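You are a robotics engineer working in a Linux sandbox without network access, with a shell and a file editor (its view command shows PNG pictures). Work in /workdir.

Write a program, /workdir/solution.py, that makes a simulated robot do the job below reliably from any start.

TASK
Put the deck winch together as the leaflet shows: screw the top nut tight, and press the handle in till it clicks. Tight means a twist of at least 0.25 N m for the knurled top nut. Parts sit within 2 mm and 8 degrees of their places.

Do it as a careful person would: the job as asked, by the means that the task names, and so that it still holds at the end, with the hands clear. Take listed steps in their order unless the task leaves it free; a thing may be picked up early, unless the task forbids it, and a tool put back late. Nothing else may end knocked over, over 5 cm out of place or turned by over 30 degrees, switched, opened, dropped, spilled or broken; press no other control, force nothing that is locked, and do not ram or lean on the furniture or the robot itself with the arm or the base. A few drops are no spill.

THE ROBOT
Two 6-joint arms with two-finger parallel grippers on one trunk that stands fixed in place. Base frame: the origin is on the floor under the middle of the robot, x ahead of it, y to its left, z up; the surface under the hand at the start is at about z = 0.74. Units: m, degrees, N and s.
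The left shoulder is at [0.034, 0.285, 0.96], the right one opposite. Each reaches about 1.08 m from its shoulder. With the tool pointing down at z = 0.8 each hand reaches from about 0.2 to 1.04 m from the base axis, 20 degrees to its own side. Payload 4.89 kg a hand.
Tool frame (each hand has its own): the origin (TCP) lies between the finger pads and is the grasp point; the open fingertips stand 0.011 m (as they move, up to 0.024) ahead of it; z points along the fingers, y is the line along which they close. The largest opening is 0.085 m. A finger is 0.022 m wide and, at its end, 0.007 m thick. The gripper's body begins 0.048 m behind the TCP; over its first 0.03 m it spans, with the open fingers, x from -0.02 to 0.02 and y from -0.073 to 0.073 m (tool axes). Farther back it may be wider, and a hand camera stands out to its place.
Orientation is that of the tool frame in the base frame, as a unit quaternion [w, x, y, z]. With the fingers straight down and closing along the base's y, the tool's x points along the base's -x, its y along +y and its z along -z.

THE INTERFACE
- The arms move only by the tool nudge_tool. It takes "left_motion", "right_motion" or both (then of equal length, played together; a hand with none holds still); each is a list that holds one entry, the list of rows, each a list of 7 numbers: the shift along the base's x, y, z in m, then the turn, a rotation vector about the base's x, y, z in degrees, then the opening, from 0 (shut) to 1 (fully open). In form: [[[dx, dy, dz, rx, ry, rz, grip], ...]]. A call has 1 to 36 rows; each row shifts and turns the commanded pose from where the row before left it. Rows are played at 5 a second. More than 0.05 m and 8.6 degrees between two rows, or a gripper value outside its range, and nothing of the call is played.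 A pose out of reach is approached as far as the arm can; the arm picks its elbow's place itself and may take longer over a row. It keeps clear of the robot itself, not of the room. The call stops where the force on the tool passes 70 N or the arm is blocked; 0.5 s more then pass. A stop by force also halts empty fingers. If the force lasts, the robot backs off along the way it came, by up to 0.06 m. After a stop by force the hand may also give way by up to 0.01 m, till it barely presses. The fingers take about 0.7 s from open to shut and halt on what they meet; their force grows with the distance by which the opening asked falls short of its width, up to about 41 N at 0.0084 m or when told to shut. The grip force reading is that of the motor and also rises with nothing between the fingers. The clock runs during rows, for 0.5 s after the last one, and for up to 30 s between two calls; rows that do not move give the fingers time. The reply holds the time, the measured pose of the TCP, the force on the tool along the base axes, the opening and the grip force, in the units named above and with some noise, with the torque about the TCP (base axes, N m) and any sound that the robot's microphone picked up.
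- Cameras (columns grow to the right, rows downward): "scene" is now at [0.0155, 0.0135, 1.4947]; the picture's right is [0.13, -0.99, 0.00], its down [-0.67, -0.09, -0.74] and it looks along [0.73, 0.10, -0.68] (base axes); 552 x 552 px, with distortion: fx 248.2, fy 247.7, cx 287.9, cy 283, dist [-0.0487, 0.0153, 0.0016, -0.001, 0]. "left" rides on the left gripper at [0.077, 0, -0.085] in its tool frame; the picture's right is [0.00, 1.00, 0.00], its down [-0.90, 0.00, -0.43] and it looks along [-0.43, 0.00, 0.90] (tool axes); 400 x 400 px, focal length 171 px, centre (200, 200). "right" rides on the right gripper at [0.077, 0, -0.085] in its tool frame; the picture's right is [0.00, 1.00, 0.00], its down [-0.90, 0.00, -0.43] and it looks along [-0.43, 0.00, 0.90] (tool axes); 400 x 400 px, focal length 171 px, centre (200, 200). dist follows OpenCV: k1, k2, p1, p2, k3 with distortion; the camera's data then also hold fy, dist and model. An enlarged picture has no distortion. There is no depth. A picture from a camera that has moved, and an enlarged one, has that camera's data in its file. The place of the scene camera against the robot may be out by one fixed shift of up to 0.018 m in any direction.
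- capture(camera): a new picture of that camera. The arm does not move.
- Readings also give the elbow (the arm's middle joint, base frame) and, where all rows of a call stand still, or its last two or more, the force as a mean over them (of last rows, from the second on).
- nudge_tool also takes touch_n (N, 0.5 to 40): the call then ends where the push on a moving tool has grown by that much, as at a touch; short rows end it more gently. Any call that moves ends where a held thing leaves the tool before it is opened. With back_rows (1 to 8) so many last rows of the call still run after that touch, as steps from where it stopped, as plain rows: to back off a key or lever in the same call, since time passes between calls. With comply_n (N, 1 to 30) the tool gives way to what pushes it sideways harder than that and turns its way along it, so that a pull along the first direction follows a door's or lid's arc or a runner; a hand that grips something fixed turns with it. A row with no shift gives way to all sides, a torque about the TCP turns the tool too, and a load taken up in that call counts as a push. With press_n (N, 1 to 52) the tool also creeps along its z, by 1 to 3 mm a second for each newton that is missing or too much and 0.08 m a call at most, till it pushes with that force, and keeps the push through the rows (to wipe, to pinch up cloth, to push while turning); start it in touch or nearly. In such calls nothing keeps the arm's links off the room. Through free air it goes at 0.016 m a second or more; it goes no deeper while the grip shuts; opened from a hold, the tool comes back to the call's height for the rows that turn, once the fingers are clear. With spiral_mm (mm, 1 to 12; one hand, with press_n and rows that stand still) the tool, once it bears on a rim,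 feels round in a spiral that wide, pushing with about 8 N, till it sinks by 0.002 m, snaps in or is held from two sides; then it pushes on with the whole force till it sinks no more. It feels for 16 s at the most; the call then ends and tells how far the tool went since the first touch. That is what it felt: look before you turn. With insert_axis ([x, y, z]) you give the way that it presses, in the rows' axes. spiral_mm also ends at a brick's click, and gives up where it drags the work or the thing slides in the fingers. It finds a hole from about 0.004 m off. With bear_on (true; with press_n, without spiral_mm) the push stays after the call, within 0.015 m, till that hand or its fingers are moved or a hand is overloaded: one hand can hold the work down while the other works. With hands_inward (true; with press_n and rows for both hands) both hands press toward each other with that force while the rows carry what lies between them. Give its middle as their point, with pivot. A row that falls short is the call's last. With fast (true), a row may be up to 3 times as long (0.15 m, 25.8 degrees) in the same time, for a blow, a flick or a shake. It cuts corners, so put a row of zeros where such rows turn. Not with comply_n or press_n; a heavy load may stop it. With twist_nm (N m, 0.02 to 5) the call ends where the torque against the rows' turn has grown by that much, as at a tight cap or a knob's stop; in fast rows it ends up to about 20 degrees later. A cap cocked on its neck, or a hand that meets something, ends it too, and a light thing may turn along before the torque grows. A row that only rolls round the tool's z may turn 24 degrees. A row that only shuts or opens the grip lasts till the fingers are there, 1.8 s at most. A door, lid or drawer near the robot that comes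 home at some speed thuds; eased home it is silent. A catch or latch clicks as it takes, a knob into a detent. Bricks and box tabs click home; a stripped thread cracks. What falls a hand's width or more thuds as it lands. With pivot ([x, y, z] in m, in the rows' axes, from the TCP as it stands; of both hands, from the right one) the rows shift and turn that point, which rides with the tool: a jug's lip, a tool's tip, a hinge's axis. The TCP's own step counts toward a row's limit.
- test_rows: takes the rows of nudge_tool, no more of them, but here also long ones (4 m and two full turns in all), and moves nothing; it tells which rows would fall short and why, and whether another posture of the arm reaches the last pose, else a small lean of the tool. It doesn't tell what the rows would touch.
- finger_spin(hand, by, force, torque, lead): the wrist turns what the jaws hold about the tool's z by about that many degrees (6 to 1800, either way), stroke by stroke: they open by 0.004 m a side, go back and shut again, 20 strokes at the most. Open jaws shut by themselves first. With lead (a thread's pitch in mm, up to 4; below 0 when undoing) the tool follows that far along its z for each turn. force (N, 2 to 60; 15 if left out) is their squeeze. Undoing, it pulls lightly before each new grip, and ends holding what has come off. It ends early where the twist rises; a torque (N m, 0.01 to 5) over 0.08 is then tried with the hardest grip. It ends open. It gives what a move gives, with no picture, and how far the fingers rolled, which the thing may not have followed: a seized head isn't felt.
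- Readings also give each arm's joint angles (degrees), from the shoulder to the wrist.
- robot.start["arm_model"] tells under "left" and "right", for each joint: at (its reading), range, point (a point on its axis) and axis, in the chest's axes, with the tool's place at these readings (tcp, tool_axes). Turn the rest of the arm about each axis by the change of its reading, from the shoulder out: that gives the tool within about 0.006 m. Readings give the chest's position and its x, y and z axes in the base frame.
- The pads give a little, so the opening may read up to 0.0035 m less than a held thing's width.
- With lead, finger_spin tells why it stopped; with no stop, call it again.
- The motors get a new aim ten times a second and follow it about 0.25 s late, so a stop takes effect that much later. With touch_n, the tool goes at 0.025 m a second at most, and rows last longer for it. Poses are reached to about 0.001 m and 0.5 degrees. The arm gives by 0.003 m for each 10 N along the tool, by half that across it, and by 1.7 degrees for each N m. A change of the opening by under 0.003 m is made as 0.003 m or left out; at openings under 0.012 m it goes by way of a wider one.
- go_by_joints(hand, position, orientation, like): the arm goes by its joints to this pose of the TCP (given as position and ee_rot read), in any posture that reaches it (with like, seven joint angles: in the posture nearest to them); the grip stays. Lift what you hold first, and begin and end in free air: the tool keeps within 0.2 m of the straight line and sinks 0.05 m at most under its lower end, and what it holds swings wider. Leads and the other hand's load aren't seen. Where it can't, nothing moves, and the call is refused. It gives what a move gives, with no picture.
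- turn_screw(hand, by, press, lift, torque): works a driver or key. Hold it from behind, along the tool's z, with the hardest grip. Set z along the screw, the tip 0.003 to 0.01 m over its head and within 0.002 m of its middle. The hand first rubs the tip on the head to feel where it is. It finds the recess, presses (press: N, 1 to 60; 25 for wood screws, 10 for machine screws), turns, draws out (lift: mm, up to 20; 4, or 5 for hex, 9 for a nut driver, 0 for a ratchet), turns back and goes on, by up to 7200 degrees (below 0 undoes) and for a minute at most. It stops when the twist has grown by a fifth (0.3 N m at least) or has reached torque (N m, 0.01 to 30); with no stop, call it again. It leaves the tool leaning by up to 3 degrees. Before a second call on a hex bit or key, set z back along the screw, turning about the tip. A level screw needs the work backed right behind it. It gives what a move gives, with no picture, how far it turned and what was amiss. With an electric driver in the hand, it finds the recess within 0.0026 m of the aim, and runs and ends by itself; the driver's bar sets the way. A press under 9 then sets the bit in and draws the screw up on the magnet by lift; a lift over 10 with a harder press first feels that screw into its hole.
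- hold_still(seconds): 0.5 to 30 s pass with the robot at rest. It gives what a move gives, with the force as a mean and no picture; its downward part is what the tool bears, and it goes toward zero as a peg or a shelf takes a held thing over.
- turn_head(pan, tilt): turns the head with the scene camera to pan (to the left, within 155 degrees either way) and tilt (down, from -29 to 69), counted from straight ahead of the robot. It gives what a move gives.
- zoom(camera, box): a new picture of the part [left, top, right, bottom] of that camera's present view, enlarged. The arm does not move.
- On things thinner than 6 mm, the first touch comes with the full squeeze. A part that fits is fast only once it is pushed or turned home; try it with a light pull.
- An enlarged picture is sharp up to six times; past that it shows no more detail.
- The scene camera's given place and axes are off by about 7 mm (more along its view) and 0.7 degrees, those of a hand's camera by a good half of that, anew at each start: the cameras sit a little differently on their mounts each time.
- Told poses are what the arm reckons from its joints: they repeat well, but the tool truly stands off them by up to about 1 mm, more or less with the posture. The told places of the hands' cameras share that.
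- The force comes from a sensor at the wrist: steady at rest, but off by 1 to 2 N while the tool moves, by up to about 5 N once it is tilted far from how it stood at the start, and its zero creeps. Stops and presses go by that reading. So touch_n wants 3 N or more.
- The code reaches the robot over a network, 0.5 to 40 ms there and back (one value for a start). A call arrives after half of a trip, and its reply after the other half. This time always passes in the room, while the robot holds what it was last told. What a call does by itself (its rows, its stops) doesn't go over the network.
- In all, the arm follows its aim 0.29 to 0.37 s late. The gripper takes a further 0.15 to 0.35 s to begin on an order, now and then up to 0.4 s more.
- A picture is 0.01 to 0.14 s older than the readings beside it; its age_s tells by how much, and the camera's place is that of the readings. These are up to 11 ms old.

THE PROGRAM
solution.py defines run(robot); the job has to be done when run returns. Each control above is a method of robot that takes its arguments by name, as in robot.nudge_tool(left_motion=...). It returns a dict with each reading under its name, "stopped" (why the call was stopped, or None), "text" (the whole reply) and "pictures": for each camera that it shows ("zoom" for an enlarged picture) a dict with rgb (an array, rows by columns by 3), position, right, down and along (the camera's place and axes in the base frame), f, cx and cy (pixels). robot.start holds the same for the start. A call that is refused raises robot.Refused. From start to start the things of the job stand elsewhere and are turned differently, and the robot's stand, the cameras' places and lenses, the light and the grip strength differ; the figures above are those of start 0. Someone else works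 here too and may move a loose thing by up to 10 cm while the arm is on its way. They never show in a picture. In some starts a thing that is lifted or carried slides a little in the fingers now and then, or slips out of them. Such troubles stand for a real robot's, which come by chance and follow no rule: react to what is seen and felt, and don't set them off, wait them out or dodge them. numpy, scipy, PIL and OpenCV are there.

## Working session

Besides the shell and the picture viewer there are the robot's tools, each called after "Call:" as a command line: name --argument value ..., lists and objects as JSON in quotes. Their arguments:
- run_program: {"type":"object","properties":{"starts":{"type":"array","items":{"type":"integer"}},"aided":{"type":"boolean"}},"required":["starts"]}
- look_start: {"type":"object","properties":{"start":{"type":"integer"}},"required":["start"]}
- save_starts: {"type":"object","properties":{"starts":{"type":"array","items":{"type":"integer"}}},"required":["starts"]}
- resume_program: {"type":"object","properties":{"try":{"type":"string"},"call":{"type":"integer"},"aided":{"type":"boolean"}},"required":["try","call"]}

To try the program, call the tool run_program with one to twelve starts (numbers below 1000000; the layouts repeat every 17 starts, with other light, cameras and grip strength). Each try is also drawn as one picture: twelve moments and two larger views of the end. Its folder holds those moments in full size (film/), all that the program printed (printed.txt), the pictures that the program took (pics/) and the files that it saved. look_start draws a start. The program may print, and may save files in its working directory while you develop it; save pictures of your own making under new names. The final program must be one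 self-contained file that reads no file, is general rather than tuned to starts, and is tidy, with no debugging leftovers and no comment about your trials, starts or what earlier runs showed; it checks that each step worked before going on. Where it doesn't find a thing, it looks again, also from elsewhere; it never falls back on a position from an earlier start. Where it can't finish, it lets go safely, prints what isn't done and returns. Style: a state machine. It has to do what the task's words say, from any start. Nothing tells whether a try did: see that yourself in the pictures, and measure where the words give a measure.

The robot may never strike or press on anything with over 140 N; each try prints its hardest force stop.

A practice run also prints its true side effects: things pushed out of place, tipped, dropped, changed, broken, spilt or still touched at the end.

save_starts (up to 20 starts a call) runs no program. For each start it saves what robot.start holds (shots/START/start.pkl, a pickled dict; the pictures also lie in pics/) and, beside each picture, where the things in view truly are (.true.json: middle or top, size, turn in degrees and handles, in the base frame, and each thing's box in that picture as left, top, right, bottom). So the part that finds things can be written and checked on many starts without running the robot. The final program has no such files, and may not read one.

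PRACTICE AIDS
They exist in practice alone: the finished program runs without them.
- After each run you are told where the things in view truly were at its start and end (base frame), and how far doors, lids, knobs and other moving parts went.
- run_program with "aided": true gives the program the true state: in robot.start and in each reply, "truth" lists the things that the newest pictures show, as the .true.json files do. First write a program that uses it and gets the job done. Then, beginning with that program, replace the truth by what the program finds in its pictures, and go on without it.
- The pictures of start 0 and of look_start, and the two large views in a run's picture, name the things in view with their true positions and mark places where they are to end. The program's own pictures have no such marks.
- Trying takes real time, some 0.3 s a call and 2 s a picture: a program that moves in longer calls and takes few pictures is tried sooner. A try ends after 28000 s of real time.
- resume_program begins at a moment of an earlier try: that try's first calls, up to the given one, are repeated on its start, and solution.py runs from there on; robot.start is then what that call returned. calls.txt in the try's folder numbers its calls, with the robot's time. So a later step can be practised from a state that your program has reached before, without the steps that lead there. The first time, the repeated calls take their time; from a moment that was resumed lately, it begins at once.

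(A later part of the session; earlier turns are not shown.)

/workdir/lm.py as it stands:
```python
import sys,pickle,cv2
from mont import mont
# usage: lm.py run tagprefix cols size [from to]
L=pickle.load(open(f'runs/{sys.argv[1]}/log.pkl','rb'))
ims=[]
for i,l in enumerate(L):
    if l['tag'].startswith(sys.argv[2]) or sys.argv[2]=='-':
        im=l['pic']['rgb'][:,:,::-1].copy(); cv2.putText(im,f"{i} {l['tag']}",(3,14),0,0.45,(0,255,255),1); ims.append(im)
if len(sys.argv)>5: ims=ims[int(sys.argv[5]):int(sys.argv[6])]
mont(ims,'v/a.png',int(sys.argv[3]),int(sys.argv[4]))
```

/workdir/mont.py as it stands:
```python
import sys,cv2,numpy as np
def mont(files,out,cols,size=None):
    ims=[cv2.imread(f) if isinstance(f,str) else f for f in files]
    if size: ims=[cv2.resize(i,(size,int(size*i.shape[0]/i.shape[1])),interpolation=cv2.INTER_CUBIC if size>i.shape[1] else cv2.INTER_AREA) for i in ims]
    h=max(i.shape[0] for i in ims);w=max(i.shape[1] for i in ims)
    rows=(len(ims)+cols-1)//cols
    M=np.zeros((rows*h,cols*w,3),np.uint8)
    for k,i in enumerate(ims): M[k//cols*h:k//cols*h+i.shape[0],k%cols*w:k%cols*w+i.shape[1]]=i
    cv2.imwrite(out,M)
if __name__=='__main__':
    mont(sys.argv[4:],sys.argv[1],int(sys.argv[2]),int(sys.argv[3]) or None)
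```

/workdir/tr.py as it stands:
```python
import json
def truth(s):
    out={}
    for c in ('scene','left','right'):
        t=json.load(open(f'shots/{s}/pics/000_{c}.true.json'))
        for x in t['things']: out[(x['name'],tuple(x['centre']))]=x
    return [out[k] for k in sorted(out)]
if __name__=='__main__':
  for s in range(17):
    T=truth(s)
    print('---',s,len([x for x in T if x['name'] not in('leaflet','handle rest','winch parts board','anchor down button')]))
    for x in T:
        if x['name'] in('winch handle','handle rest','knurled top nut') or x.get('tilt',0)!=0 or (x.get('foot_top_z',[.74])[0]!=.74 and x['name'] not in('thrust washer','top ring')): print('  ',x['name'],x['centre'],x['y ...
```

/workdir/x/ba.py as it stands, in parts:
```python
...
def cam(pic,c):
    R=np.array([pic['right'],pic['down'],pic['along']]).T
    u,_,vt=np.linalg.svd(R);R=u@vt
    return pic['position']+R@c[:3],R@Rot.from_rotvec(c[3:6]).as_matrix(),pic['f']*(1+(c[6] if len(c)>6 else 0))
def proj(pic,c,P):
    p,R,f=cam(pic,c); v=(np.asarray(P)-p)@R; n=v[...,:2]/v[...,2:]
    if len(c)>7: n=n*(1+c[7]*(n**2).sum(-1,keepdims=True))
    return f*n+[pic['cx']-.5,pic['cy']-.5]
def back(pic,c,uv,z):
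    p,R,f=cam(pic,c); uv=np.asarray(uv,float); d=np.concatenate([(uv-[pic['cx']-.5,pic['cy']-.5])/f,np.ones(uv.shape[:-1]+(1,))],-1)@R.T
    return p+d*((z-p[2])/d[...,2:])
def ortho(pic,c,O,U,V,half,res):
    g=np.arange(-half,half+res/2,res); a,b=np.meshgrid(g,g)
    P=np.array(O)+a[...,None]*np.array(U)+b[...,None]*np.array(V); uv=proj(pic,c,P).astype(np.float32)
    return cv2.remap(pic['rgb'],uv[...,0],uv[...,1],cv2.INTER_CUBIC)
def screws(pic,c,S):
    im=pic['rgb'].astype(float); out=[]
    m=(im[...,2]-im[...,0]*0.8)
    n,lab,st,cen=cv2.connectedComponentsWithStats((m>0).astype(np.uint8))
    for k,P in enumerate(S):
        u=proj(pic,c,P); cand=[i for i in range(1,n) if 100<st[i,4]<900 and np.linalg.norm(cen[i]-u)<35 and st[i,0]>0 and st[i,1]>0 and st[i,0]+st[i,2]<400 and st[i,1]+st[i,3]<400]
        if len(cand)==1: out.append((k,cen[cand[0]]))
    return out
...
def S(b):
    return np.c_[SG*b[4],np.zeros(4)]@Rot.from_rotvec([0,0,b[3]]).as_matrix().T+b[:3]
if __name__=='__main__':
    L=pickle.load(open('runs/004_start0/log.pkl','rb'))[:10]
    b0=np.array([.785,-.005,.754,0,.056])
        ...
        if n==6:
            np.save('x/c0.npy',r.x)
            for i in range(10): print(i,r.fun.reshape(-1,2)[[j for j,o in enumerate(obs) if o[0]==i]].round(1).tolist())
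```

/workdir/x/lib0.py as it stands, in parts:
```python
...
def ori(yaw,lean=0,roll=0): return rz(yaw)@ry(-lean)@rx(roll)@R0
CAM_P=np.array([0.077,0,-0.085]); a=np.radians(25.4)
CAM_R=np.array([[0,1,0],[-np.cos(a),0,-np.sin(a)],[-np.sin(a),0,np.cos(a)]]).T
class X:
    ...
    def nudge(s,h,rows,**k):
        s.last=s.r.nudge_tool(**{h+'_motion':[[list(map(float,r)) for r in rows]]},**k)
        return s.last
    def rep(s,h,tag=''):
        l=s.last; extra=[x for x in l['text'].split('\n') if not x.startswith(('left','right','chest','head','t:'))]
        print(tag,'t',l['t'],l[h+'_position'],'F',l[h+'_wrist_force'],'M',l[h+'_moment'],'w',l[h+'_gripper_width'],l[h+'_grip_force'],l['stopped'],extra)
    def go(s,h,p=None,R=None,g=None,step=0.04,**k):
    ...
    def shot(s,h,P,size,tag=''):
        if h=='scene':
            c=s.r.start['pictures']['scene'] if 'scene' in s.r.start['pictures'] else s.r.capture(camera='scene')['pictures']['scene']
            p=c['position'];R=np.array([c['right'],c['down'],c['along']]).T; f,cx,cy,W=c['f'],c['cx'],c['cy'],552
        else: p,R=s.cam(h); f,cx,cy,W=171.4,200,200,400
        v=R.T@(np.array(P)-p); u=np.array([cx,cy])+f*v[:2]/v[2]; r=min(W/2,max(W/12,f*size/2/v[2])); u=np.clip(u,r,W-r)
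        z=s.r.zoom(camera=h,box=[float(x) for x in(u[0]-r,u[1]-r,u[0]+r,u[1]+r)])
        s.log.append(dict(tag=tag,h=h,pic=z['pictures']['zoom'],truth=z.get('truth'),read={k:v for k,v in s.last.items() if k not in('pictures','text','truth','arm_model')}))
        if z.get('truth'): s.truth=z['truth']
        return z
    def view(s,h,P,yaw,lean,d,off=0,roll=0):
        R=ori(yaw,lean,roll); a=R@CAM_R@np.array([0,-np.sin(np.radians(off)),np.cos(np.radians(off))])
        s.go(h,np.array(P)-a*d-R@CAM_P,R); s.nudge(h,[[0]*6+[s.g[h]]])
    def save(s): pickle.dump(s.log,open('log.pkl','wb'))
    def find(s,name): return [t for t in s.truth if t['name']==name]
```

```bash
cd /workdir; cat > x/m1.py <<'E'
from ba import *
sys.path.insert(0,'.')
from mont import mont
L=pickle.load(open('runs/004_start0/log.pkl','rb'))
x=np.load('x/c0.npy'); c=x[5:]; B=x[:2]
def grid(im,half,res,step=0.01,o=(0,0),sg=(1,1)):
    im=np.ascontiguousarray(im[:,:,::-1]); ov=im.copy()
    for t in np.arange(-half,half+1e-9,step):
        k=int(round((t+half)/res)); cv2.line(ov,(k,0),(k,9999),(255,255,0),1); cv2.line(ov,(0,k),(9999,k),(255,255,0),1)
    im=cv2.addWeighted(im,.7,ov,.3,0)
    for t in np.arange(-half,half+1e-9,step):
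        k=int(round((t+half)/res)); cv2.putText(im,f'{(o[0]+sg[0]*t)*1e3:.0f}',(k+2,12),0,.4,(0,255,255)); cv2.putText(im,f'{(o[1]+sg[1]*t)*1e3:.0f}',(2,k-2),0,.4,(0,255,255))
    return im
if __name__=='__main__':
  ims=[grid(ortho(L[2]['pic'],c,[*B,.81],[0,1,0],[0,0,-1],.08,.0002),.08,.0002,o=(0,.07),sg=(1,-1)),
     grid(ortho(L[1]['pic'],c,[*B,.81],[0,1,0],[0,0,-1],.08,.0002),.08,.0002,o=(0,.07),sg=(1,-1)),
     grid(ortho(L[5]['pic'],c,[*B,.81],[1,0,0],[0,0,-1],.08,.0002),.08,.0002,o=(0,.07),sg=(1,-1)),
     grid(ortho(L[4]['pic'],c,[*B,.772],[1,0,0],[0,-1,0],.06,.00015),.06,.00015,sg=(1,-1))]
  mont(ims,'v/a.png',2)
  for i,uv,z in[(15,[161,188],.768),(16,[161,191],.754),(17,[163,191],.766),(18,[158,189],.769)]: print(back(L[i]['pic'],c,uv,z))
E
python3 x/m1.py
```

```text
[0.6708 0.0788 0.768 ]
[0.6133 0.2635 0.754 ]
[0.8573 0.2643 0.766 ]
[0.8541 0.1727 0.769 ]
```

View /workdir/v/a.png

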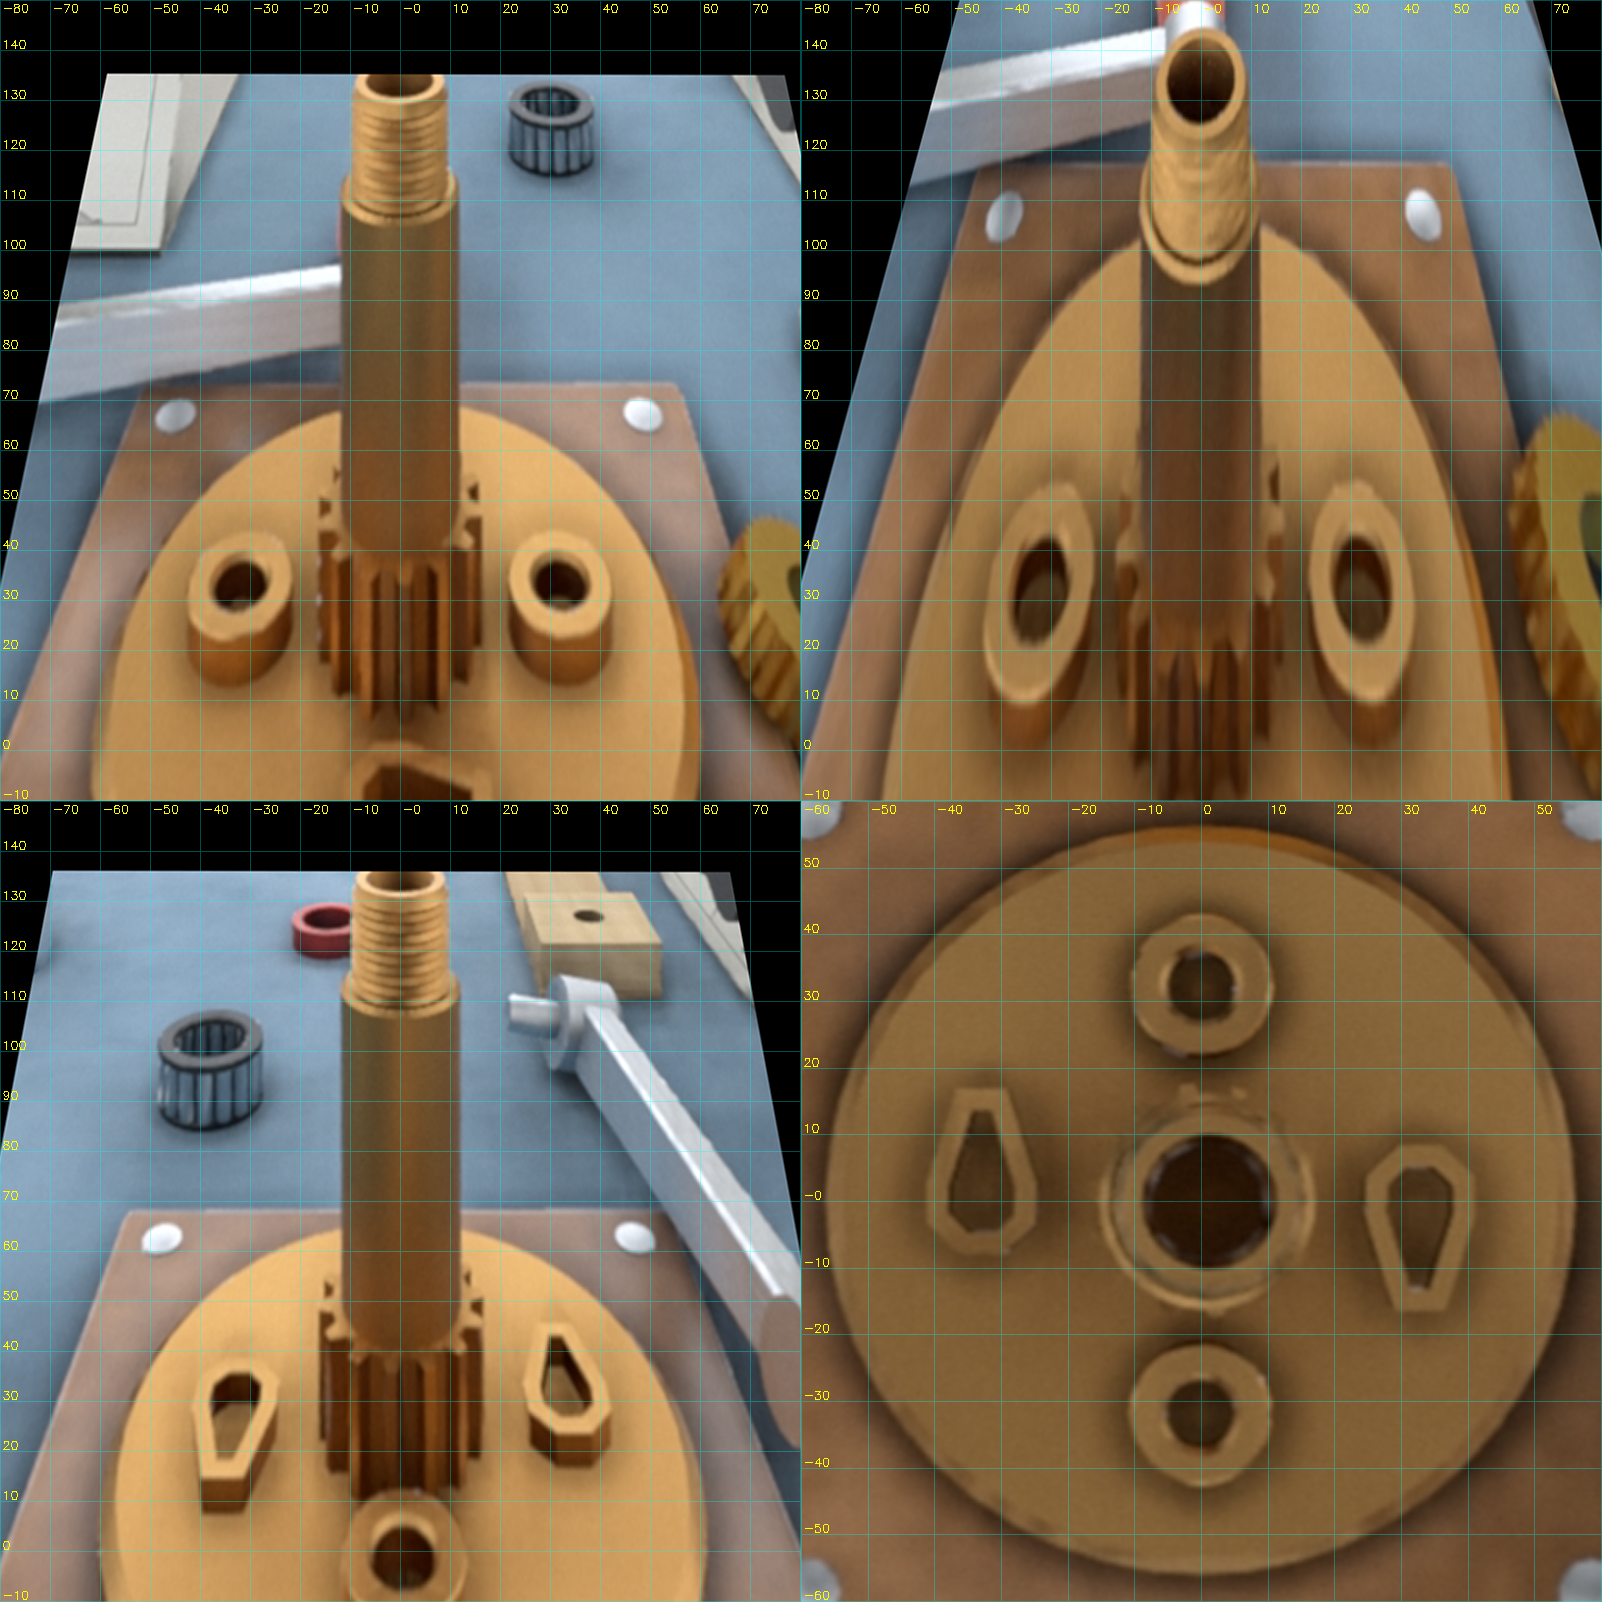

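```bash
cd /workdir; cat > x/ba2.py <<'E'
from ba import *
from lib0 import CAM_P,CAM_R
L=pickle.load(open('runs/004_start0/log.pkl','rb'))
# nominal mount
M=[];
for l in L:
    h=l['h'];q=l['read'][h+'_ee_rot'];R=Rot.from_quat([*q[1:],q[0]]).as_matrix();p,Rc,_=cam(l['pic'],np.zeros(6))
    M.append(np.r_[R.T@(p-l['read'][h+'_position']),Rot.from_matrix(CAM_R.T@R.T@Rc).as_rotvec(degrees=True)])
print(np.mean(M,0)*1e3,np.std(M,0)*1e3)
L=L[:10]
b0=np.array([.785,-.005,.754,0,.056])
obs=[(i,k,u) for i,l in enumerate(L) for k,u in screws(l['pic'],np.zeros(6),S(b0))]
def tp(l,t):
    T=Rot.from_rotvec([*t,0]).as_matrix(); p=np.array(l['read']['left_position']); pic=dict(l['pic'])
    pic['position']=p+T@(pic['position']-p)
    for k in('right','down','along'): pic[k]=T@pic[k]
    return pic
f=lambda x:np.concatenate([proj(tp(L[i],x[11:]),x[5:11],S(x)[k])-u for i,k,u in obs])
r=least_squares(f,np.r_[b0,np.zeros(8)],x_scale=1e-3)
print(r.x,np.sqrt(np.mean(r.fun**2)), np.sqrt(np.diag(np.linalg.inv(r.jac.T@r.jac)))*np.sqrt(np.mean(r.fun**2))*1e3)
E
python3 x/ba2.py
cat > x/e2.py <<'E'
def run(robot):
    x=X(robot)
    P=np.array([.55,.12,.95])
    x.go('left',P,ori(0))
    x.go('right',[.55,-.35,1.1],ori(90,30))
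    C=P+[0,0,.06]
    x.view('right',C,90,89,.45,25)
    for yaw,g in[(0,1),(0,0),(90,0),(90,.15),(90,.35),(90,.5),(90,.75),(90,1)]:
        x.go('left',P,ori(yaw),g); x.nudge('left',[[0]*6+[g]]*5); x.rep('left',(yaw,g))
        x.shot('right',C,.2,'grip')
    x.shot('right',C+[0,0,.1],.5,'arm')
    x.go('left',P,ori(0)); x.shot('right',C+[0,0,.1],.5,'arm')
    x.shot('scene',C+[0,0,.1],.5,'arm')
    for g in(1,.4,.12,0):
        x.go('left',g=g); x.nudge('left',[[0]*6+[g]]*3); x.shot('left',P-[0,0,.01],.04+.07*g,'own')
    # does a call start from the commanded or the measured pose?
    for i in range(10): x.nudge('left',[[0.0002,0,0,0,0,0,0]]); x.rep('left','creep')
    for i in range(4): x.nudge('left',[[0,0,0,0,0,0,0]]); x.rep('left','still')
    x.nudge('left',[[0.05,0,0,0,0,0,0]]); x.rep('left','big')
    for i in range(3): x.nudge('left',[[0,0,0,0,0,0,0]]); x.rep('left','still')
    x.go('left',[.55,.1,.78],ori(0)); x.rep('left')
    for g in(0,.15,.5,1):
        x.go('left',[.55,.1,.775],ori(0),g); x.nudge('left',[[0]*6+[g]]*5)
        x.nudge('left',[[0,0,-.001,0,0,0,g]]*30,touch_n=4); x.rep('left','touch')
        x.nudge('left',[[0]*6+[g]]*3); x.rep('left','after')
        x.nudge('left',[[0,0,.01,0,0,0,g]]); x.rep('left','up 10')
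    print(robot.test_rows(left_motion=[[[.1,0,.0,0,0,0,1]]*6])['text'])
    x.go('left',[.55,.1,.9])
    z=robot.zoom(camera='left',box=[0,0,400,200]); print(z['text'],{k:(v if k!='rgb' else v.shape) for k,v in z['pictures']['zoom'].items()})
    x.save()
E
cat x/lib0.py x/e2.py > solution.py
```

```text
[ 76.311   -0.7043 -84.6723   8.1642 -29.756   19.8311] [ 0.6695  0.8315  0.3627 62.6933 38.9086 56.3506]
[ 0.7905 -0.0028  0.7556 -0.0019  0.0621  0.0076  0.0003  0.0041  0.0037  0.0019 -0.0042 -0.0002 -0.0048] 0.2910445508537417 [0.1934 0.2302 0.2239 0.9504 0.0501 0.3806 0.4337 0.285  1.0759 1.2136 0.7764 0.9272 0.7903]
```

Call:
run_program --starts '[17]' --aided true

```text
start 17: the program ran to its end; ended at 101 s after 86 calls; force stops 0; side effects: none; picture: runs/005_start17/film.png
truly, at the start (base frame, m): gear axle middle [0.672, 0.081, 0.754], turned 74.0 degrees; winch gear middle [0.614, 0.266, 0.747], turned -126.0 degrees; winch pawl middle [0.665, 0.044, 0.75], turned 99.0 degrees; roller bearing middle [0.726, -0.145, 0.751], turned 110.0 degrees; winch gear middle [0.803, 0.405, 0.747], turned -32.0 degrees; winch pawl middle [0.79, -0.22, 0.75], turned -3.0 degrees; roller bearing middle [0.999, 0.055, 0.751], turned 39.0 degrees; thrust washer middle [0.858, 0.267, 0.763], turned -90.0 degrees; bearing spacer middle [0.76, -0.261, 0.746], turned -3.0 degrees; winch drum middle [0.581, -0.243, 0.784], turned 33.0 degrees; top ring middle [0.855, 0.175, 0.765], turned -90.0 degrees; knurled top nut middle [0.796, 0.086, 0.755], turned -40.0 degrees; winch handle middle [0.89, -0.088, 0.757], turned 83.0 degrees; winch parts board middle [0.81, 0.215, 0.753], turned -90.0 degrees
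truly, at the end (base frame, m): gear axle middle [0.672, 0.081, 0.754], turned 74.0 degrees; winch gear middle [0.614, 0.266, 0.747], turned -126.0 degrees; winch pawl middle [0.665, 0.044, 0.75], turned 99.0 degrees; roller bearing middle [0.726, -0.145, 0.751], turned 110.0 degrees; winch gear middle [0.803, 0.405, 0.747], turned -32.0 degrees; winch pawl middle [0.79, -0.22, 0.75], turned -3.0 degrees; roller bearing middle [0.999, 0.055, 0.751], turned 39.0 degrees; thrust washer middle [0.858, 0.267, 0.763], turned -90.0 degrees; bearing spacer middle [0.76, -0.261, 0.746], turned -3.0 degrees; winch drum middle [0.581, -0.243, 0.784], turned 33.0 degrees; top ring middle [0.855, 0.175, 0.765], turned -90.0 degrees; knurled top nut middle [0.796, 0.086, 0.755], turned -40.0 degrees; winch handle middle [0.89, -0.088, 0.757], turned 83.0 degrees; winch parts board middle [0.81, 0.215, 0.753], turned -90.0 degrees
 0.0998, 0.7637] F [0.7, -0.5, 0.2] M [0.09, 0.1, 0.02] w 0.0 37.5 None []
up 10 t 71.7 [0.5484, 0.0998, 0.7733] F [0.7, 0.1, -0.4] M [0.01, 0.1, 0.01] w 0.0 36.9 None []
touch t 77.9 [0.5503, 0.1004, 0.7637] F [0.6, -0.1, 0.5] M [0.0, 0.07, 0.04] w 0.0128 0.1 stopped in row 14 (left hand): the force on the tool changed by as much as was asked; the commanded pose now lies on the row's line, as far along as the tool got ["stopped in row 14 (left hand): the force on the tool changed by as much as was asked; the commanded pose now lies on the row's line, as far along as the tool got"]
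after t 79.2 [0.5503, 0.1004, 0.7637] F [0.9, 0.0, 0.7] M [-0.01, 0.12, 0.03] w 0.0128 0.1 None []
up 10 t 80.0 [0.5503, 0.1007, 0.7736] F [0.1, -0.2, -0.4] M [0.03, 0.01, -0.01] w 0.0128 0.2 None []
touch t 86.7 [0.5501, 0.0995, 0.7616] F [0.4, -0.1, 1.1] M [0.02, 0.04, 0.02] w 0.0429 0.0 stopped in row 16 (left hand): the force on the tool changed by as much as was asked; the commanded pose now lies on the row's line, as far along as the tool got ["stopped in row 16 (left hand): the force on the tool changed by as much as was asked; the commanded pose now lies on the row's line, as far along as the tool got"]
after t 88.0 [0.5501, 0.0995, 0.7616] F [-0.1, 0.4, 0.7] M [-0.05, -0.02, 0.01] w 0.0429 0.1 None []
up 10 t 88.8 [0.5502, 0.0993, 0.7716] F [0.2, 0.1, -0.6] M [-0.01, 0.02, 0.02] w 0.0429 0.1 None []
touch t 97.6 [0.5499, 0.1004, 0.7509] F [0.7, -0.6, 0.7] M [0.08, 0.07, 0.03] w 0.0851 0.0 stopped in row 26 (left hand): the force on the tool changed by as much as was asked; the commanded pose now lies on the row's line, as far along as the tool got ["stopped in row 26 (left hand): the force on the tool changed by as much as was asked; the commanded pose now lies on the row's line, as far along as the tool got"]
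after t 98.8 [0.55, 0.1005, 0.7509] F [0.6, -0.1, 0.9] M [0.03, 0.06, 0.03] w 0.0851 0.0 None []
up 10 t 99.6 [0.5498, 0.1005, 0.7606] F [-0.1, 0.2, 0.2] M [-0.02, -0.02, 0.02] w 0.0851 0.0 None []
left hand would fall short: row 4, 5, 6 (row 4: joint 3 at its end (1 is at the shoulder); short by 0.021 m and 0.0 degrees; no clear posture reaches the last pose from here)
1.00 times; it has an f, cx and cy of its own {'position': array([0.4721, 0.1003, 0.9847]), 'right': array([-7.e-04,  1.e+00, -6.e-03]), 'down': array([0.904 , 0.0032, 0.4275]), 'along': array([ 0.4275, -0.0051, -0.904 ]), 'f': 171.4, 'cx': 200.0, 'cy': 200.0, 'age_s': 0.024, 'rgb': (400, 400, 3)}
```

```bash
cd /workdir; head -30 runs/005_start17/printed.txt | cut -c1-150; python3 lm.py 005_start17 - 4 400 0 16
```

```text
(0, 1) t 9.9 [0.55, 0.12, 0.9503] F [0.2, 0.1, 0.0] M [0.01, 0.01, 0.04] w 0.0851 0.0 None []
(0, 0) t 13.3 [0.5496, 0.12, 0.9492] F [-0.2, 0.3, 0.9] M [-0.02, -0.05, 0.03] w 0.0 36.7 None []
(90, 0) t 17.9 [0.5497, 0.1201, 0.9514] F [0.2, 0.6, 0.5] M [-0.08, 0.03, 0.01] w 0.0 36.4 None []
(90, 0.15) t 21.0 [0.5505, 0.1199, 0.9493] F [0.4, 0.0, 0.3] M [-0.02, 0.05, 0.03] w 0.0128 0.1 None []
(90, 0.35) t 24.0 [0.5495, 0.1198, 0.9503] F [0.3, -0.4, -0.1] M [0.06, 0.05, 0.02] w 0.0301 0.0 None []
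(90, 0.5) t 27.1 [0.5504, 0.1198, 0.9504] F [-0.1, 0.1, 0.3] M [0.0, -0.01, 0.0] w 0.0429 0.1 None []
(90, 0.75) t 30.1 [0.5495, 0.1199, 0.9492] F [0.6, -0.2, 0.7] M [0.03, 0.08, 0.01] w 0.064 0.1 None []
(90, 1) t 33.1 [0.5504, 0.12, 0.9503] F [0.1, 0.2, 0.2] M [-0.01, 0.03, -0.01] w 0.0848 0.0 None []
creep t 46.9 [0.55, 0.1206, 0.9501] F [0.4, 0.2, -0.3] M [-0.02, 0.07, 0.02] w 0.0 37.0 None []
creep t 47.7 [0.55, 0.1206, 0.9501] F [0.4, 0.0, -0.5] M [0.02, 0.06, 0.02] w 0.0 37.2 None []
creep t 48.5 [0.55, 0.1206, 0.9501] F [0.3, 0.2, -0.4] M [-0.02, 0.05, 0.02] w 0.0 37.4 None []
creep t 49.4 [0.5512, 0.1207, 0.9503] F [0.3, 0.0, -0.3] M [0.01, 0.04, 0.01] w 0.0 37.0 None []
creep t 50.2 [0.5511, 0.1207, 0.9503] F [-0.3, -0.1, -0.3] M [0.02, -0.06, 0.02] w 0.0 36.7 None []
creep t 51.0 [0.5511, 0.1207, 0.9503] F [0.1, 0.0, -0.2] M [0.0, 0.0, 0.02] w 0.0 36.9 None []
creep t 51.8 [0.5511, 0.1207, 0.9503] F [-0.1, -0.1, -0.2] M [0.02, -0.01, 0.01] w 0.0 37.1 None []
creep t 52.6 [0.5511, 0.1207, 0.9503] F [0.1, -0.2, -0.5] M [0.03, 0.0, 0.02] w 0.0 36.7 None []
creep t 53.4 [0.5522, 0.1205, 0.9503] F [0.0, -0.2, 0.0] M [0.02, 0.0, 0.01] w 0.0 36.9 None []
creep t 54.2 [0.5521, 0.1205, 0.9503] F [-0.2, -0.5, -0.1] M [0.07, -0.05, 0.01] w 0.0 37.4 None []
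still t 55.0 [0.5521, 0.1205, 0.9503] F [-0.3, -0.5, -0.2] M [0.06, -0.05, 0.01] w 0.0 37.6 None []
still t 55.8 [0.5521, 0.1205, 0.9503] F [0.1, -0.2, -0.1] M [0.02, 0.0, 0.02] w 0.0 37.3 None []
still t 56.6 [0.5521, 0.1205, 0.9503] F [0.1, -0.4, 0.0] M [0.05, 0.0, 0.01] w 0.0 37.3 None []
still t 57.5 [0.5521, 0.1205, 0.9503] F [0.1, -0.3, 0.0] M [0.04, 0.01, 0.01] w 0.0 37.1 None []
big t 58.3 [0.6019, 0.1201, 0.9502] F [-0.3, 0.0, -0.2] M [-0.01, -0.06, 0.0] w 0.0 37.0 None []
still t 59.1 [0.6016, 0.1204, 0.95] F [-0.3, 0.2, 0.1] M [-0.04, -0.05, -0.01] w 0.0 37.3 None []
still t 59.9 [0.6016, 0.1204, 0.9501] F [-0.2, 0.2, 0.1] M [-0.03, -0.04, -0.01] w 0.0 36.8 None []
still t 60.7 [0.6016, 0.1204, 0.95] F [0.0, 0.1, 0.0] M [-0.03, 0.0, -0.01] w 0.0 36.7 None []
 t 63.2 [0.552, 0.0998, 0.7806] F [0.1, 0.2, 0.1] M [-0.03, 0.03, 0.02] w 0.0 37.0 None []
touch t 68.8 [0.5497, 0.0996, 0.7634] F [0.3, -0.4, 0.7] M [0.06, 0.01, 0.04] w 0.0 36.6 stopped in row 13 (left hand): the force on the tool changed 
after t 70.9 [0.5484, 0.0998, 0.7637] F [0.7, -0.5, 0.2] M [0.09, 0.1, 0.02] w 0.0 37.5 None []
up 10 t 71.7 [0.5484, 0.0998, 0.7733] F [0.7, 0.1, -0.4] M [0.01, 0.1, 0.01] w 0.0 36.9 None []
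```

View /workdir/v/a.png

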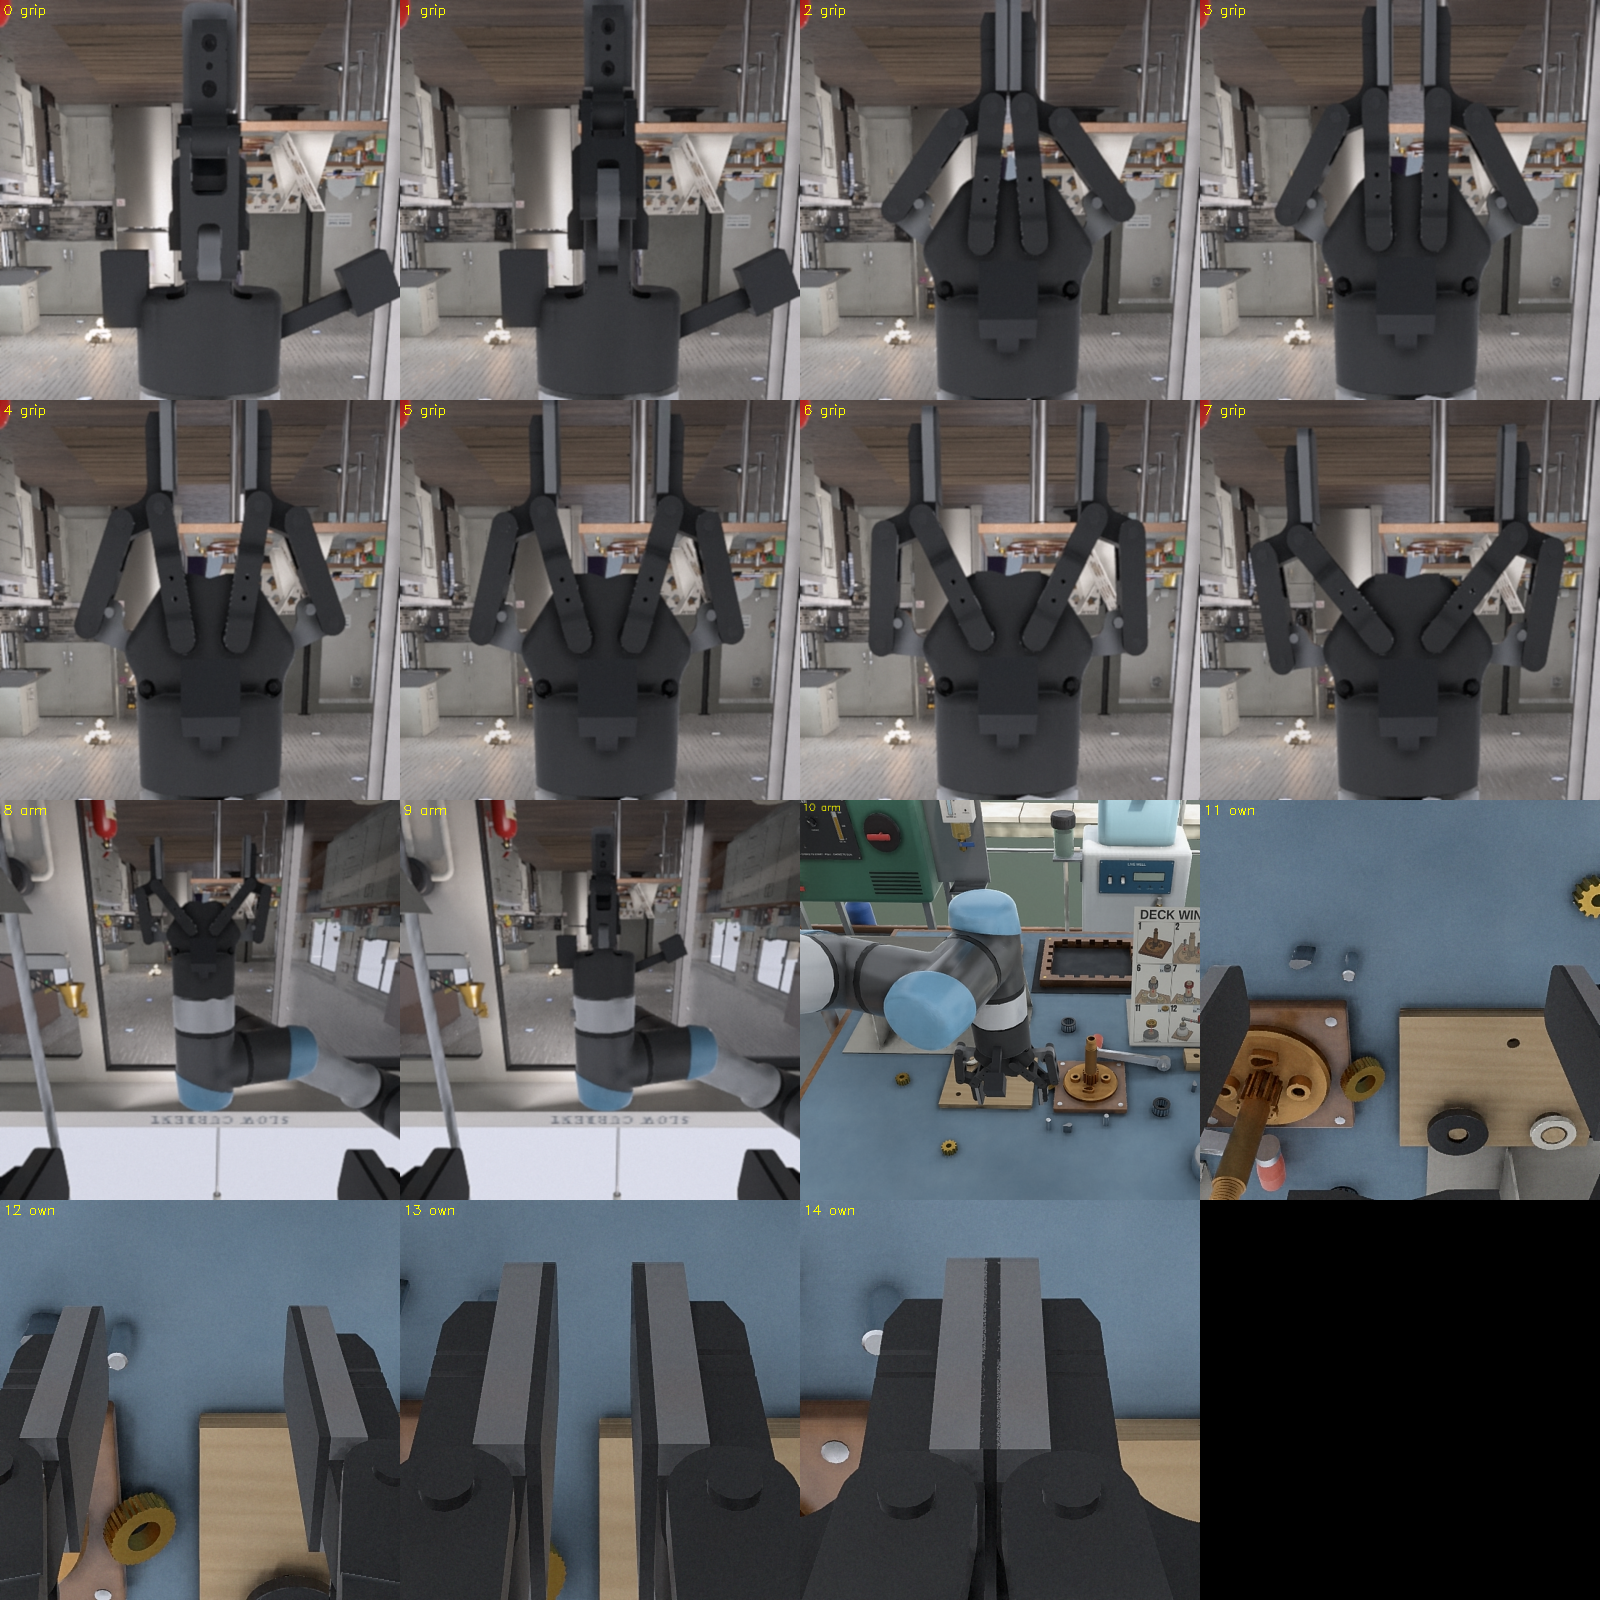

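```bash
cd /workdir
cat > x/e3.py <<'E'
def run(robot):
    x=X(robot); t0=time.time()
    T={}
    def add():
        for t in x.truth: T[(t['name'],tuple(t['centre']))]=t
    add()
    w=x.find('thrust washer')[0]['centre']; B=[w[0]-.068,w[1]-.267,.77]
    x.go('left',[.4,.47,1.1]); x.go('right',[.4,-.47,1.1])
    x.shot('scene',[B[0],B[1],.78],1.2,'scene'); add()
    x.shot('scene',B,.4,'scene'); add()
    for h,s in(('left',1),('right',-1)):
        for dx,dy in[(-.15,.38),(.1,.38),(.1,.12),(-.15,.12)]:
            P=[B[0]+dx,B[1]+s*dy,.75]
            x.view(h,P,0,0,.44,25 if dx<0 else 18); x.shot(h,P,.38,'tile'); add()
        for yaw,lean,d,off in [(0,0,.36,25),(0,30,.27,5),(-90,25,.28,5),(-160,0,.29,12),(-50,-20,.34,5),(80,10,.28,10)]:
            x.view(h,B,s*yaw,lean,d,off); x.shot(h,B,0.23,'cal')
        x.go(h,[.65,s*.2,1.05],ori(0))
        for t in list(T.values()):
            P=t['centre']
            if t['name'] in('winch handle','knurled top nut','winch pawl','gear axle') and (P[1]>0)==(s>0):
                big=t['name']=='winch handle'
                x.view(h,P,0,0,.33 if big else .28,20); x.shot(h,P,.26 if big else .05,t['name'])
                if big:
                    x.view(h,P,0,15,.33,0); x.shot(h,P,.26,t['name'])
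                if 'nut' in t['name']:
                    x.view(h,P,0,10,.33,0); x.shot(h,P,.05,t['name'])
        x.go(h,[.4,s*.47,1.1],ori(0))
    x.log[0]['all']=list(T.values()); x.log[0]['start']=robot.start
    x.save(); print(time.time()-t0)
E
cat x/lib0.py x/e3.py > solution.py
```

```text
(no output)
```

Call:
run_program --starts '[0,1,3,8]' --aided true

```text
start 0: the program ran to its end; ended at 79 s after 92 calls; force stops 1, the hardest at 103 N; side effects: none; picture: runs/006_start0/film.png
truly, at the start (base frame, m): gear axle middle [0.672, 0.081, 0.754], turned 74.0 degrees; winch gear middle [0.614, 0.266, 0.747], turned -126.0 degrees; winch pawl middle [0.665, 0.044, 0.75], turned 99.0 degrees; roller bearing middle [0.726, -0.145, 0.751], turned 110.0 degrees; gear axle middle [0.685, -0.032, 0.754], turned -62.0 degrees; winch gear middle [0.803, 0.405, 0.747], turned -32.0 degrees; winch pawl middle [0.79, -0.22, 0.75], turned -3.0 degrees; roller bearing middle [0.999, 0.055, 0.751], turned 39.0 degrees; thrust washer middle [0.858, 0.267, 0.763], turned -90.0 degrees; bearing spacer middle [0.76, -0.261, 0.746], turned -3.0 degrees; winch drum middle [0.581, -0.243, 0.784], turned 33.0 degrees; top ring middle [0.855, 0.175, 0.765], turned -90.0 degrees; knurled top nut middle [0.796, 0.086, 0.755], turned -40.0 degrees; winch handle middle [0.89, -0.088, 0.757], turned 83.0 degrees
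truly, at the end (base frame, m): gear axle middle [0.672, 0.081, 0.754], turned 74.0 degrees; winch gear middle [0.614, 0.266, 0.747], turned -126.0 degrees; winch pawl middle [0.665, 0.044, 0.75], turned 99.0 degrees; roller bearing middle [0.726, -0.145, 0.751], turned 110.0 degrees; gear axle middle [0.685, -0.032, 0.754], turned -62.0 degrees; winch pawl middle [0.79, -0.22, 0.75], turned -3.0 degrees; roller bearing middle [0.999, 0.055, 0.751], turned 39.0 degrees; thrust washer middle [0.858, 0.267, 0.763], turned -90.0 degrees; bearing spacer middle [0.76, -0.261, 0.746], turned -3.0 degrees; winch drum middle [0.581, -0.243, 0.784], turned 33.0 degrees; top ring middle [0.855, 0.175, 0.765], turned -90.0 degrees; knurled top nut middle [0.796, 0.086, 0.755], turned -40.0 degrees; winch handle middle [0.89, -0.088, 0.757], turned 83.0 degrees; winch parts board middle [0.81, 0.215, 0.753], turned -90.0 degrees; handle rest middle [0.875, -0.31, 0.754], turned -90.0 degrees; leaflet middle [1.029, -0.3, 0.873], turned -90.0 degrees
truly, parts that move: anchor down button slides from 0 (shut) to 3 (open) mm: -0 at the start, -0 to -0 on the way, -0 at the end
STOP t 71.6 [0.7734, -0.1768, 0.9691] F [0.5, 0.0, 1.5] M [-0.03, 0.09, -0.01] w 0.0853 0.0 stopped in row 5 (left hand): the force on the tool passed its limit at 103 N (the readings are from after the stop) (hand on the other arm); the commanded pose is now the measured one ['stops so far: 1, the hardest at 103 N', 'stopped in row 5 (left hand): the force on the tool passed its limit at 103 N (the readings are from after the stop) (hand on the other arm); the commanded pose is now the measured one']
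71.26304459571838

start 1: the program ran to its end; ended at 104 s after 92 calls; force stops 0; side effects: none; picture: runs/006_start1/film.png
truly, at the start (base frame, m): gear axle middle [0.635, -0.162, 0.754], turned -153.0 degrees; winch gear middle [0.519, -0.011, 0.747], turned -9.0 degrees; winch pawl middle [0.884, -0.172, 0.75], turned -173.0 degrees; roller bearing middle [0.663, -0.272, 0.751], turned -155.0 degrees; gear axle middle [0.663, 0.246, 0.754], turned -42.0 degrees; winch gear middle [0.751, 0.309, 0.747], turned -70.0 degrees; winch pawl middle [0.858, -0.016, 0.75], turned -156.0 degrees; roller bearing middle [0.599, -0.115, 0.751], turned 89.0 degrees; thrust washer middle [0.858, 0.167, 0.763], turned -90.0 degrees; bearing spacer middle [1.008, -0.019, 0.746], turned 92.0 degrees; winch drum middle [0.625, -0.383, 0.784], turned 121.0 degrees; top ring middle [0.855, 0.075, 0.765], turned -90.0 degrees; knurled top nut middle [0.687, 0.104, 0.746], turned -138.0 degrees; winch handle middle [0.855, -0.428, 0.797], turned -85.0 degrees; winch parts board middle [0.81, 0.115, 0.753], turned -90.0 degrees; leaflet middle [0.991, 0.26, 0.873], turned 90.0 degrees
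truly, at the end (base frame, m): gear axle middle [0.635, -0.162, 0.754], turned -153.0 degrees; winch gear middle [0.519, -0.011, 0.747], turned -9.0 degrees; winch pawl middle [0.884, -0.172, 0.75], turned -173.0 degrees; roller bearing middle [0.663, -0.272, 0.751], turned -155.0 degrees; winch gear middle [0.751, 0.309, 0.747], turned -70.0 degrees; winch pawl middle [0.858, -0.016, 0.75], turned -156.0 degrees; roller bearing middle [0.599, -0.115, 0.751], turned 89.0 degrees; thrust washer middle [0.858, 0.167, 0.763], turned -90.0 degrees; bearing spacer middle [1.008, -0.019, 0.746], turned 92.0 degrees; winch drum middle [0.625, -0.383, 0.784], turned 121.0 degrees; top ring middle [0.855, 0.075, 0.765], turned -90.0 degrees; knurled top nut middle [0.687, 0.104, 0.746], turned -138.0 degrees; winch handle middle [0.855, -0.428, 0.797], turned -85.0 degrees
84.92590022087097

start 3: the program ran to its end; ended at 109 s after 92 calls; force stops 0; side effects: none; picture: runs/006_start3/film.png
truly, at the start (base frame, m): gear axle middle [0.624, -0.043, 0.754], turned 134.0 degrees; winch gear middle [0.599, 0.459, 0.747], turned -155.0 degrees; winch pawl middle [0.821, 0.091, 0.75], turned 82.0 degrees; roller bearing middle [0.562, -0.01, 0.751], turned -163.0 degrees; winch gear middle [0.759, 0.462, 0.747], turned 59.0 degrees; winch pawl middle [0.633, -0.082, 0.75], turned -55.0 degrees; roller bearing middle [0.816, -0.051, 0.751], turned -161.0 degrees; thrust washer middle [0.778, 0.328, 0.763], turned -95.0 degrees; bearing spacer middle [0.968, 0.018, 0.746], turned 105.0 degrees; winch drum middle [0.615, -0.214, 0.784], turned -101.0 degrees; top ring middle [0.768, 0.237, 0.765], turned -95.0 degrees; knurled top nut middle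 [0.568, 0.16, 0.746], turned 179.0 degrees; winch handle middle [0.76, -0.249, 0.789], turned -94.0 degrees; handle rest middle [0.774, -0.275, 0.754], turned -74.0 degrees; leaflet middle [0.984, -0.271, 0.873], turned -89.0 degrees; winch parts board middle [0.726, 0.28, 0.753], turned -95.0 degrees
truly, at the end (base frame, m): gear axle middle [0.624, -0.043, 0.754], turned 134.0 degrees; winch gear middle [0.599, 0.459, 0.747], turned -155.0 degrees; roller bearing middle [0.562, -0.01, 0.751], turned -163.0 degrees; winch gear middle [0.759, 0.462, 0.747], turned 59.0 degrees; winch pawl middle [0.633, -0.082, 0.75], turned -55.0 degrees; roller bearing middle [0.816, -0.051, 0.751], turned -161.0 degrees; thrust washer middle [0.778, 0.328, 0.763], turned -95.0 degrees; bearing spacer middle [0.968, 0.018, 0.746], turned 105.0 degrees; winch drum middle [0.615, -0.214, 0.784], turned -101.0 degrees; top ring middle [0.768, 0.237, 0.765], turned -95.0 degrees; knurled top nut middle [0.568, 0.16, 0.746], turned 179.0 degrees; winch handle middle [0.76, -0.249, 0.789], turned -94.0 degrees; anchor down button middle [0.48, -0.696, 0.778], slid to -0.0 (shut 0.0, open 0.003)
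truly, parts that move: anchor down button slides from 0 (shut) to 3 (open) mm: -0 at the start, -0 to -0 on the way, -0 at the end
88.68967747688293

start 8: the program ran to its end; ended at 106 s after 92 calls; force stops 0; side effects: grating leaflet was pushed out of place; picture: runs/006_start8/film.png
truly, at the start (base frame, m): winch gear middle [0.446, 0.303, 0.747], turned 56.0 degrees; winch pawl middle [0.653, 0.44, 0.75], turned -121.0 degrees; roller bearing middle [0.558, 0.016, 0.751], turned 119.0 degrees; gear axle middle [0.58, 0.094, 0.754], turned 146.0 degrees; winch gear middle [0.478, 0.178, 0.747], turned -123.0 degrees; roller bearing middle [0.595, -0.141, 0.751], turned -170.0 degrees; thrust washer middle [0.752, 0.312, 0.763], turned -92.0 degrees; bearing spacer middle [0.699, -0.082, 0.746], turned 120.0 degrees; winch drum middle [0.632, -0.292, 0.784], turned -111.0 degrees; top ring middle [0.745, 0.221, 0.765], turned -92.0 degrees; knurled top nut middle [0.821, 0.059, 0.746], turned 83.0 degrees; winch handle middle [0.765, -0.411, 0.798], turned -91.0 degrees; winch parts board middle [0.702, 0.262, 0.753], turned -92.0 degrees
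truly, at the end (base frame, m): winch gear middle [0.443, 0.302, 0.747], turned 58.0 degrees; winch pawl middle [0.653, 0.44, 0.75], turned -121.0 degrees; roller bearing middle [0.558, 0.016, 0.751], turned 119.0 degrees; gear axle middle [0.58, 0.094, 0.754], turned 146.0 degrees; winch gear middle [0.478, 0.178, 0.747], turned -123.0 degrees; roller bearing middle [0.595, -0.141, 0.751], turned -170.0 degrees; thrust washer middle [0.575, 0.391, 0.763], turned -78.0 degrees; bearing spacer middle [0.699, -0.082, 0.746], turned 120.0 degrees; winch drum middle [0.632, -0.292, 0.784], turned -111.0 degrees; top ring middle [0.592, 0.3, 0.765], turned -78.0 degrees; knurled top nut middle [0.821, 0.059, 0.746], turned 83.0 degrees; winch handle middle [0.765, -0.411, 0.798], turned -91.0 degrees; anchor down button middle [0.43, -0.696, 0.778], slid to -0.0 (shut 0.0, open 0.003); winch parts board middle [0.538, 0.33, 0.753], turned -78.0 degrees
truly, parts that move: anchor down button slides from 0 (shut) to 3 (open) mm: -0 at the start, -0 to -0 on the way, -0 at the end
91.479257106781
```

```bash
cd /workdir; ls runs; df -h . | tail -1
```

```text
002_start1
003_start0
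004_start0
005_start17
006_start0
006_start1
006_start3
006_start8
/dev/vda        252G  1.6G   80G   2% /
```

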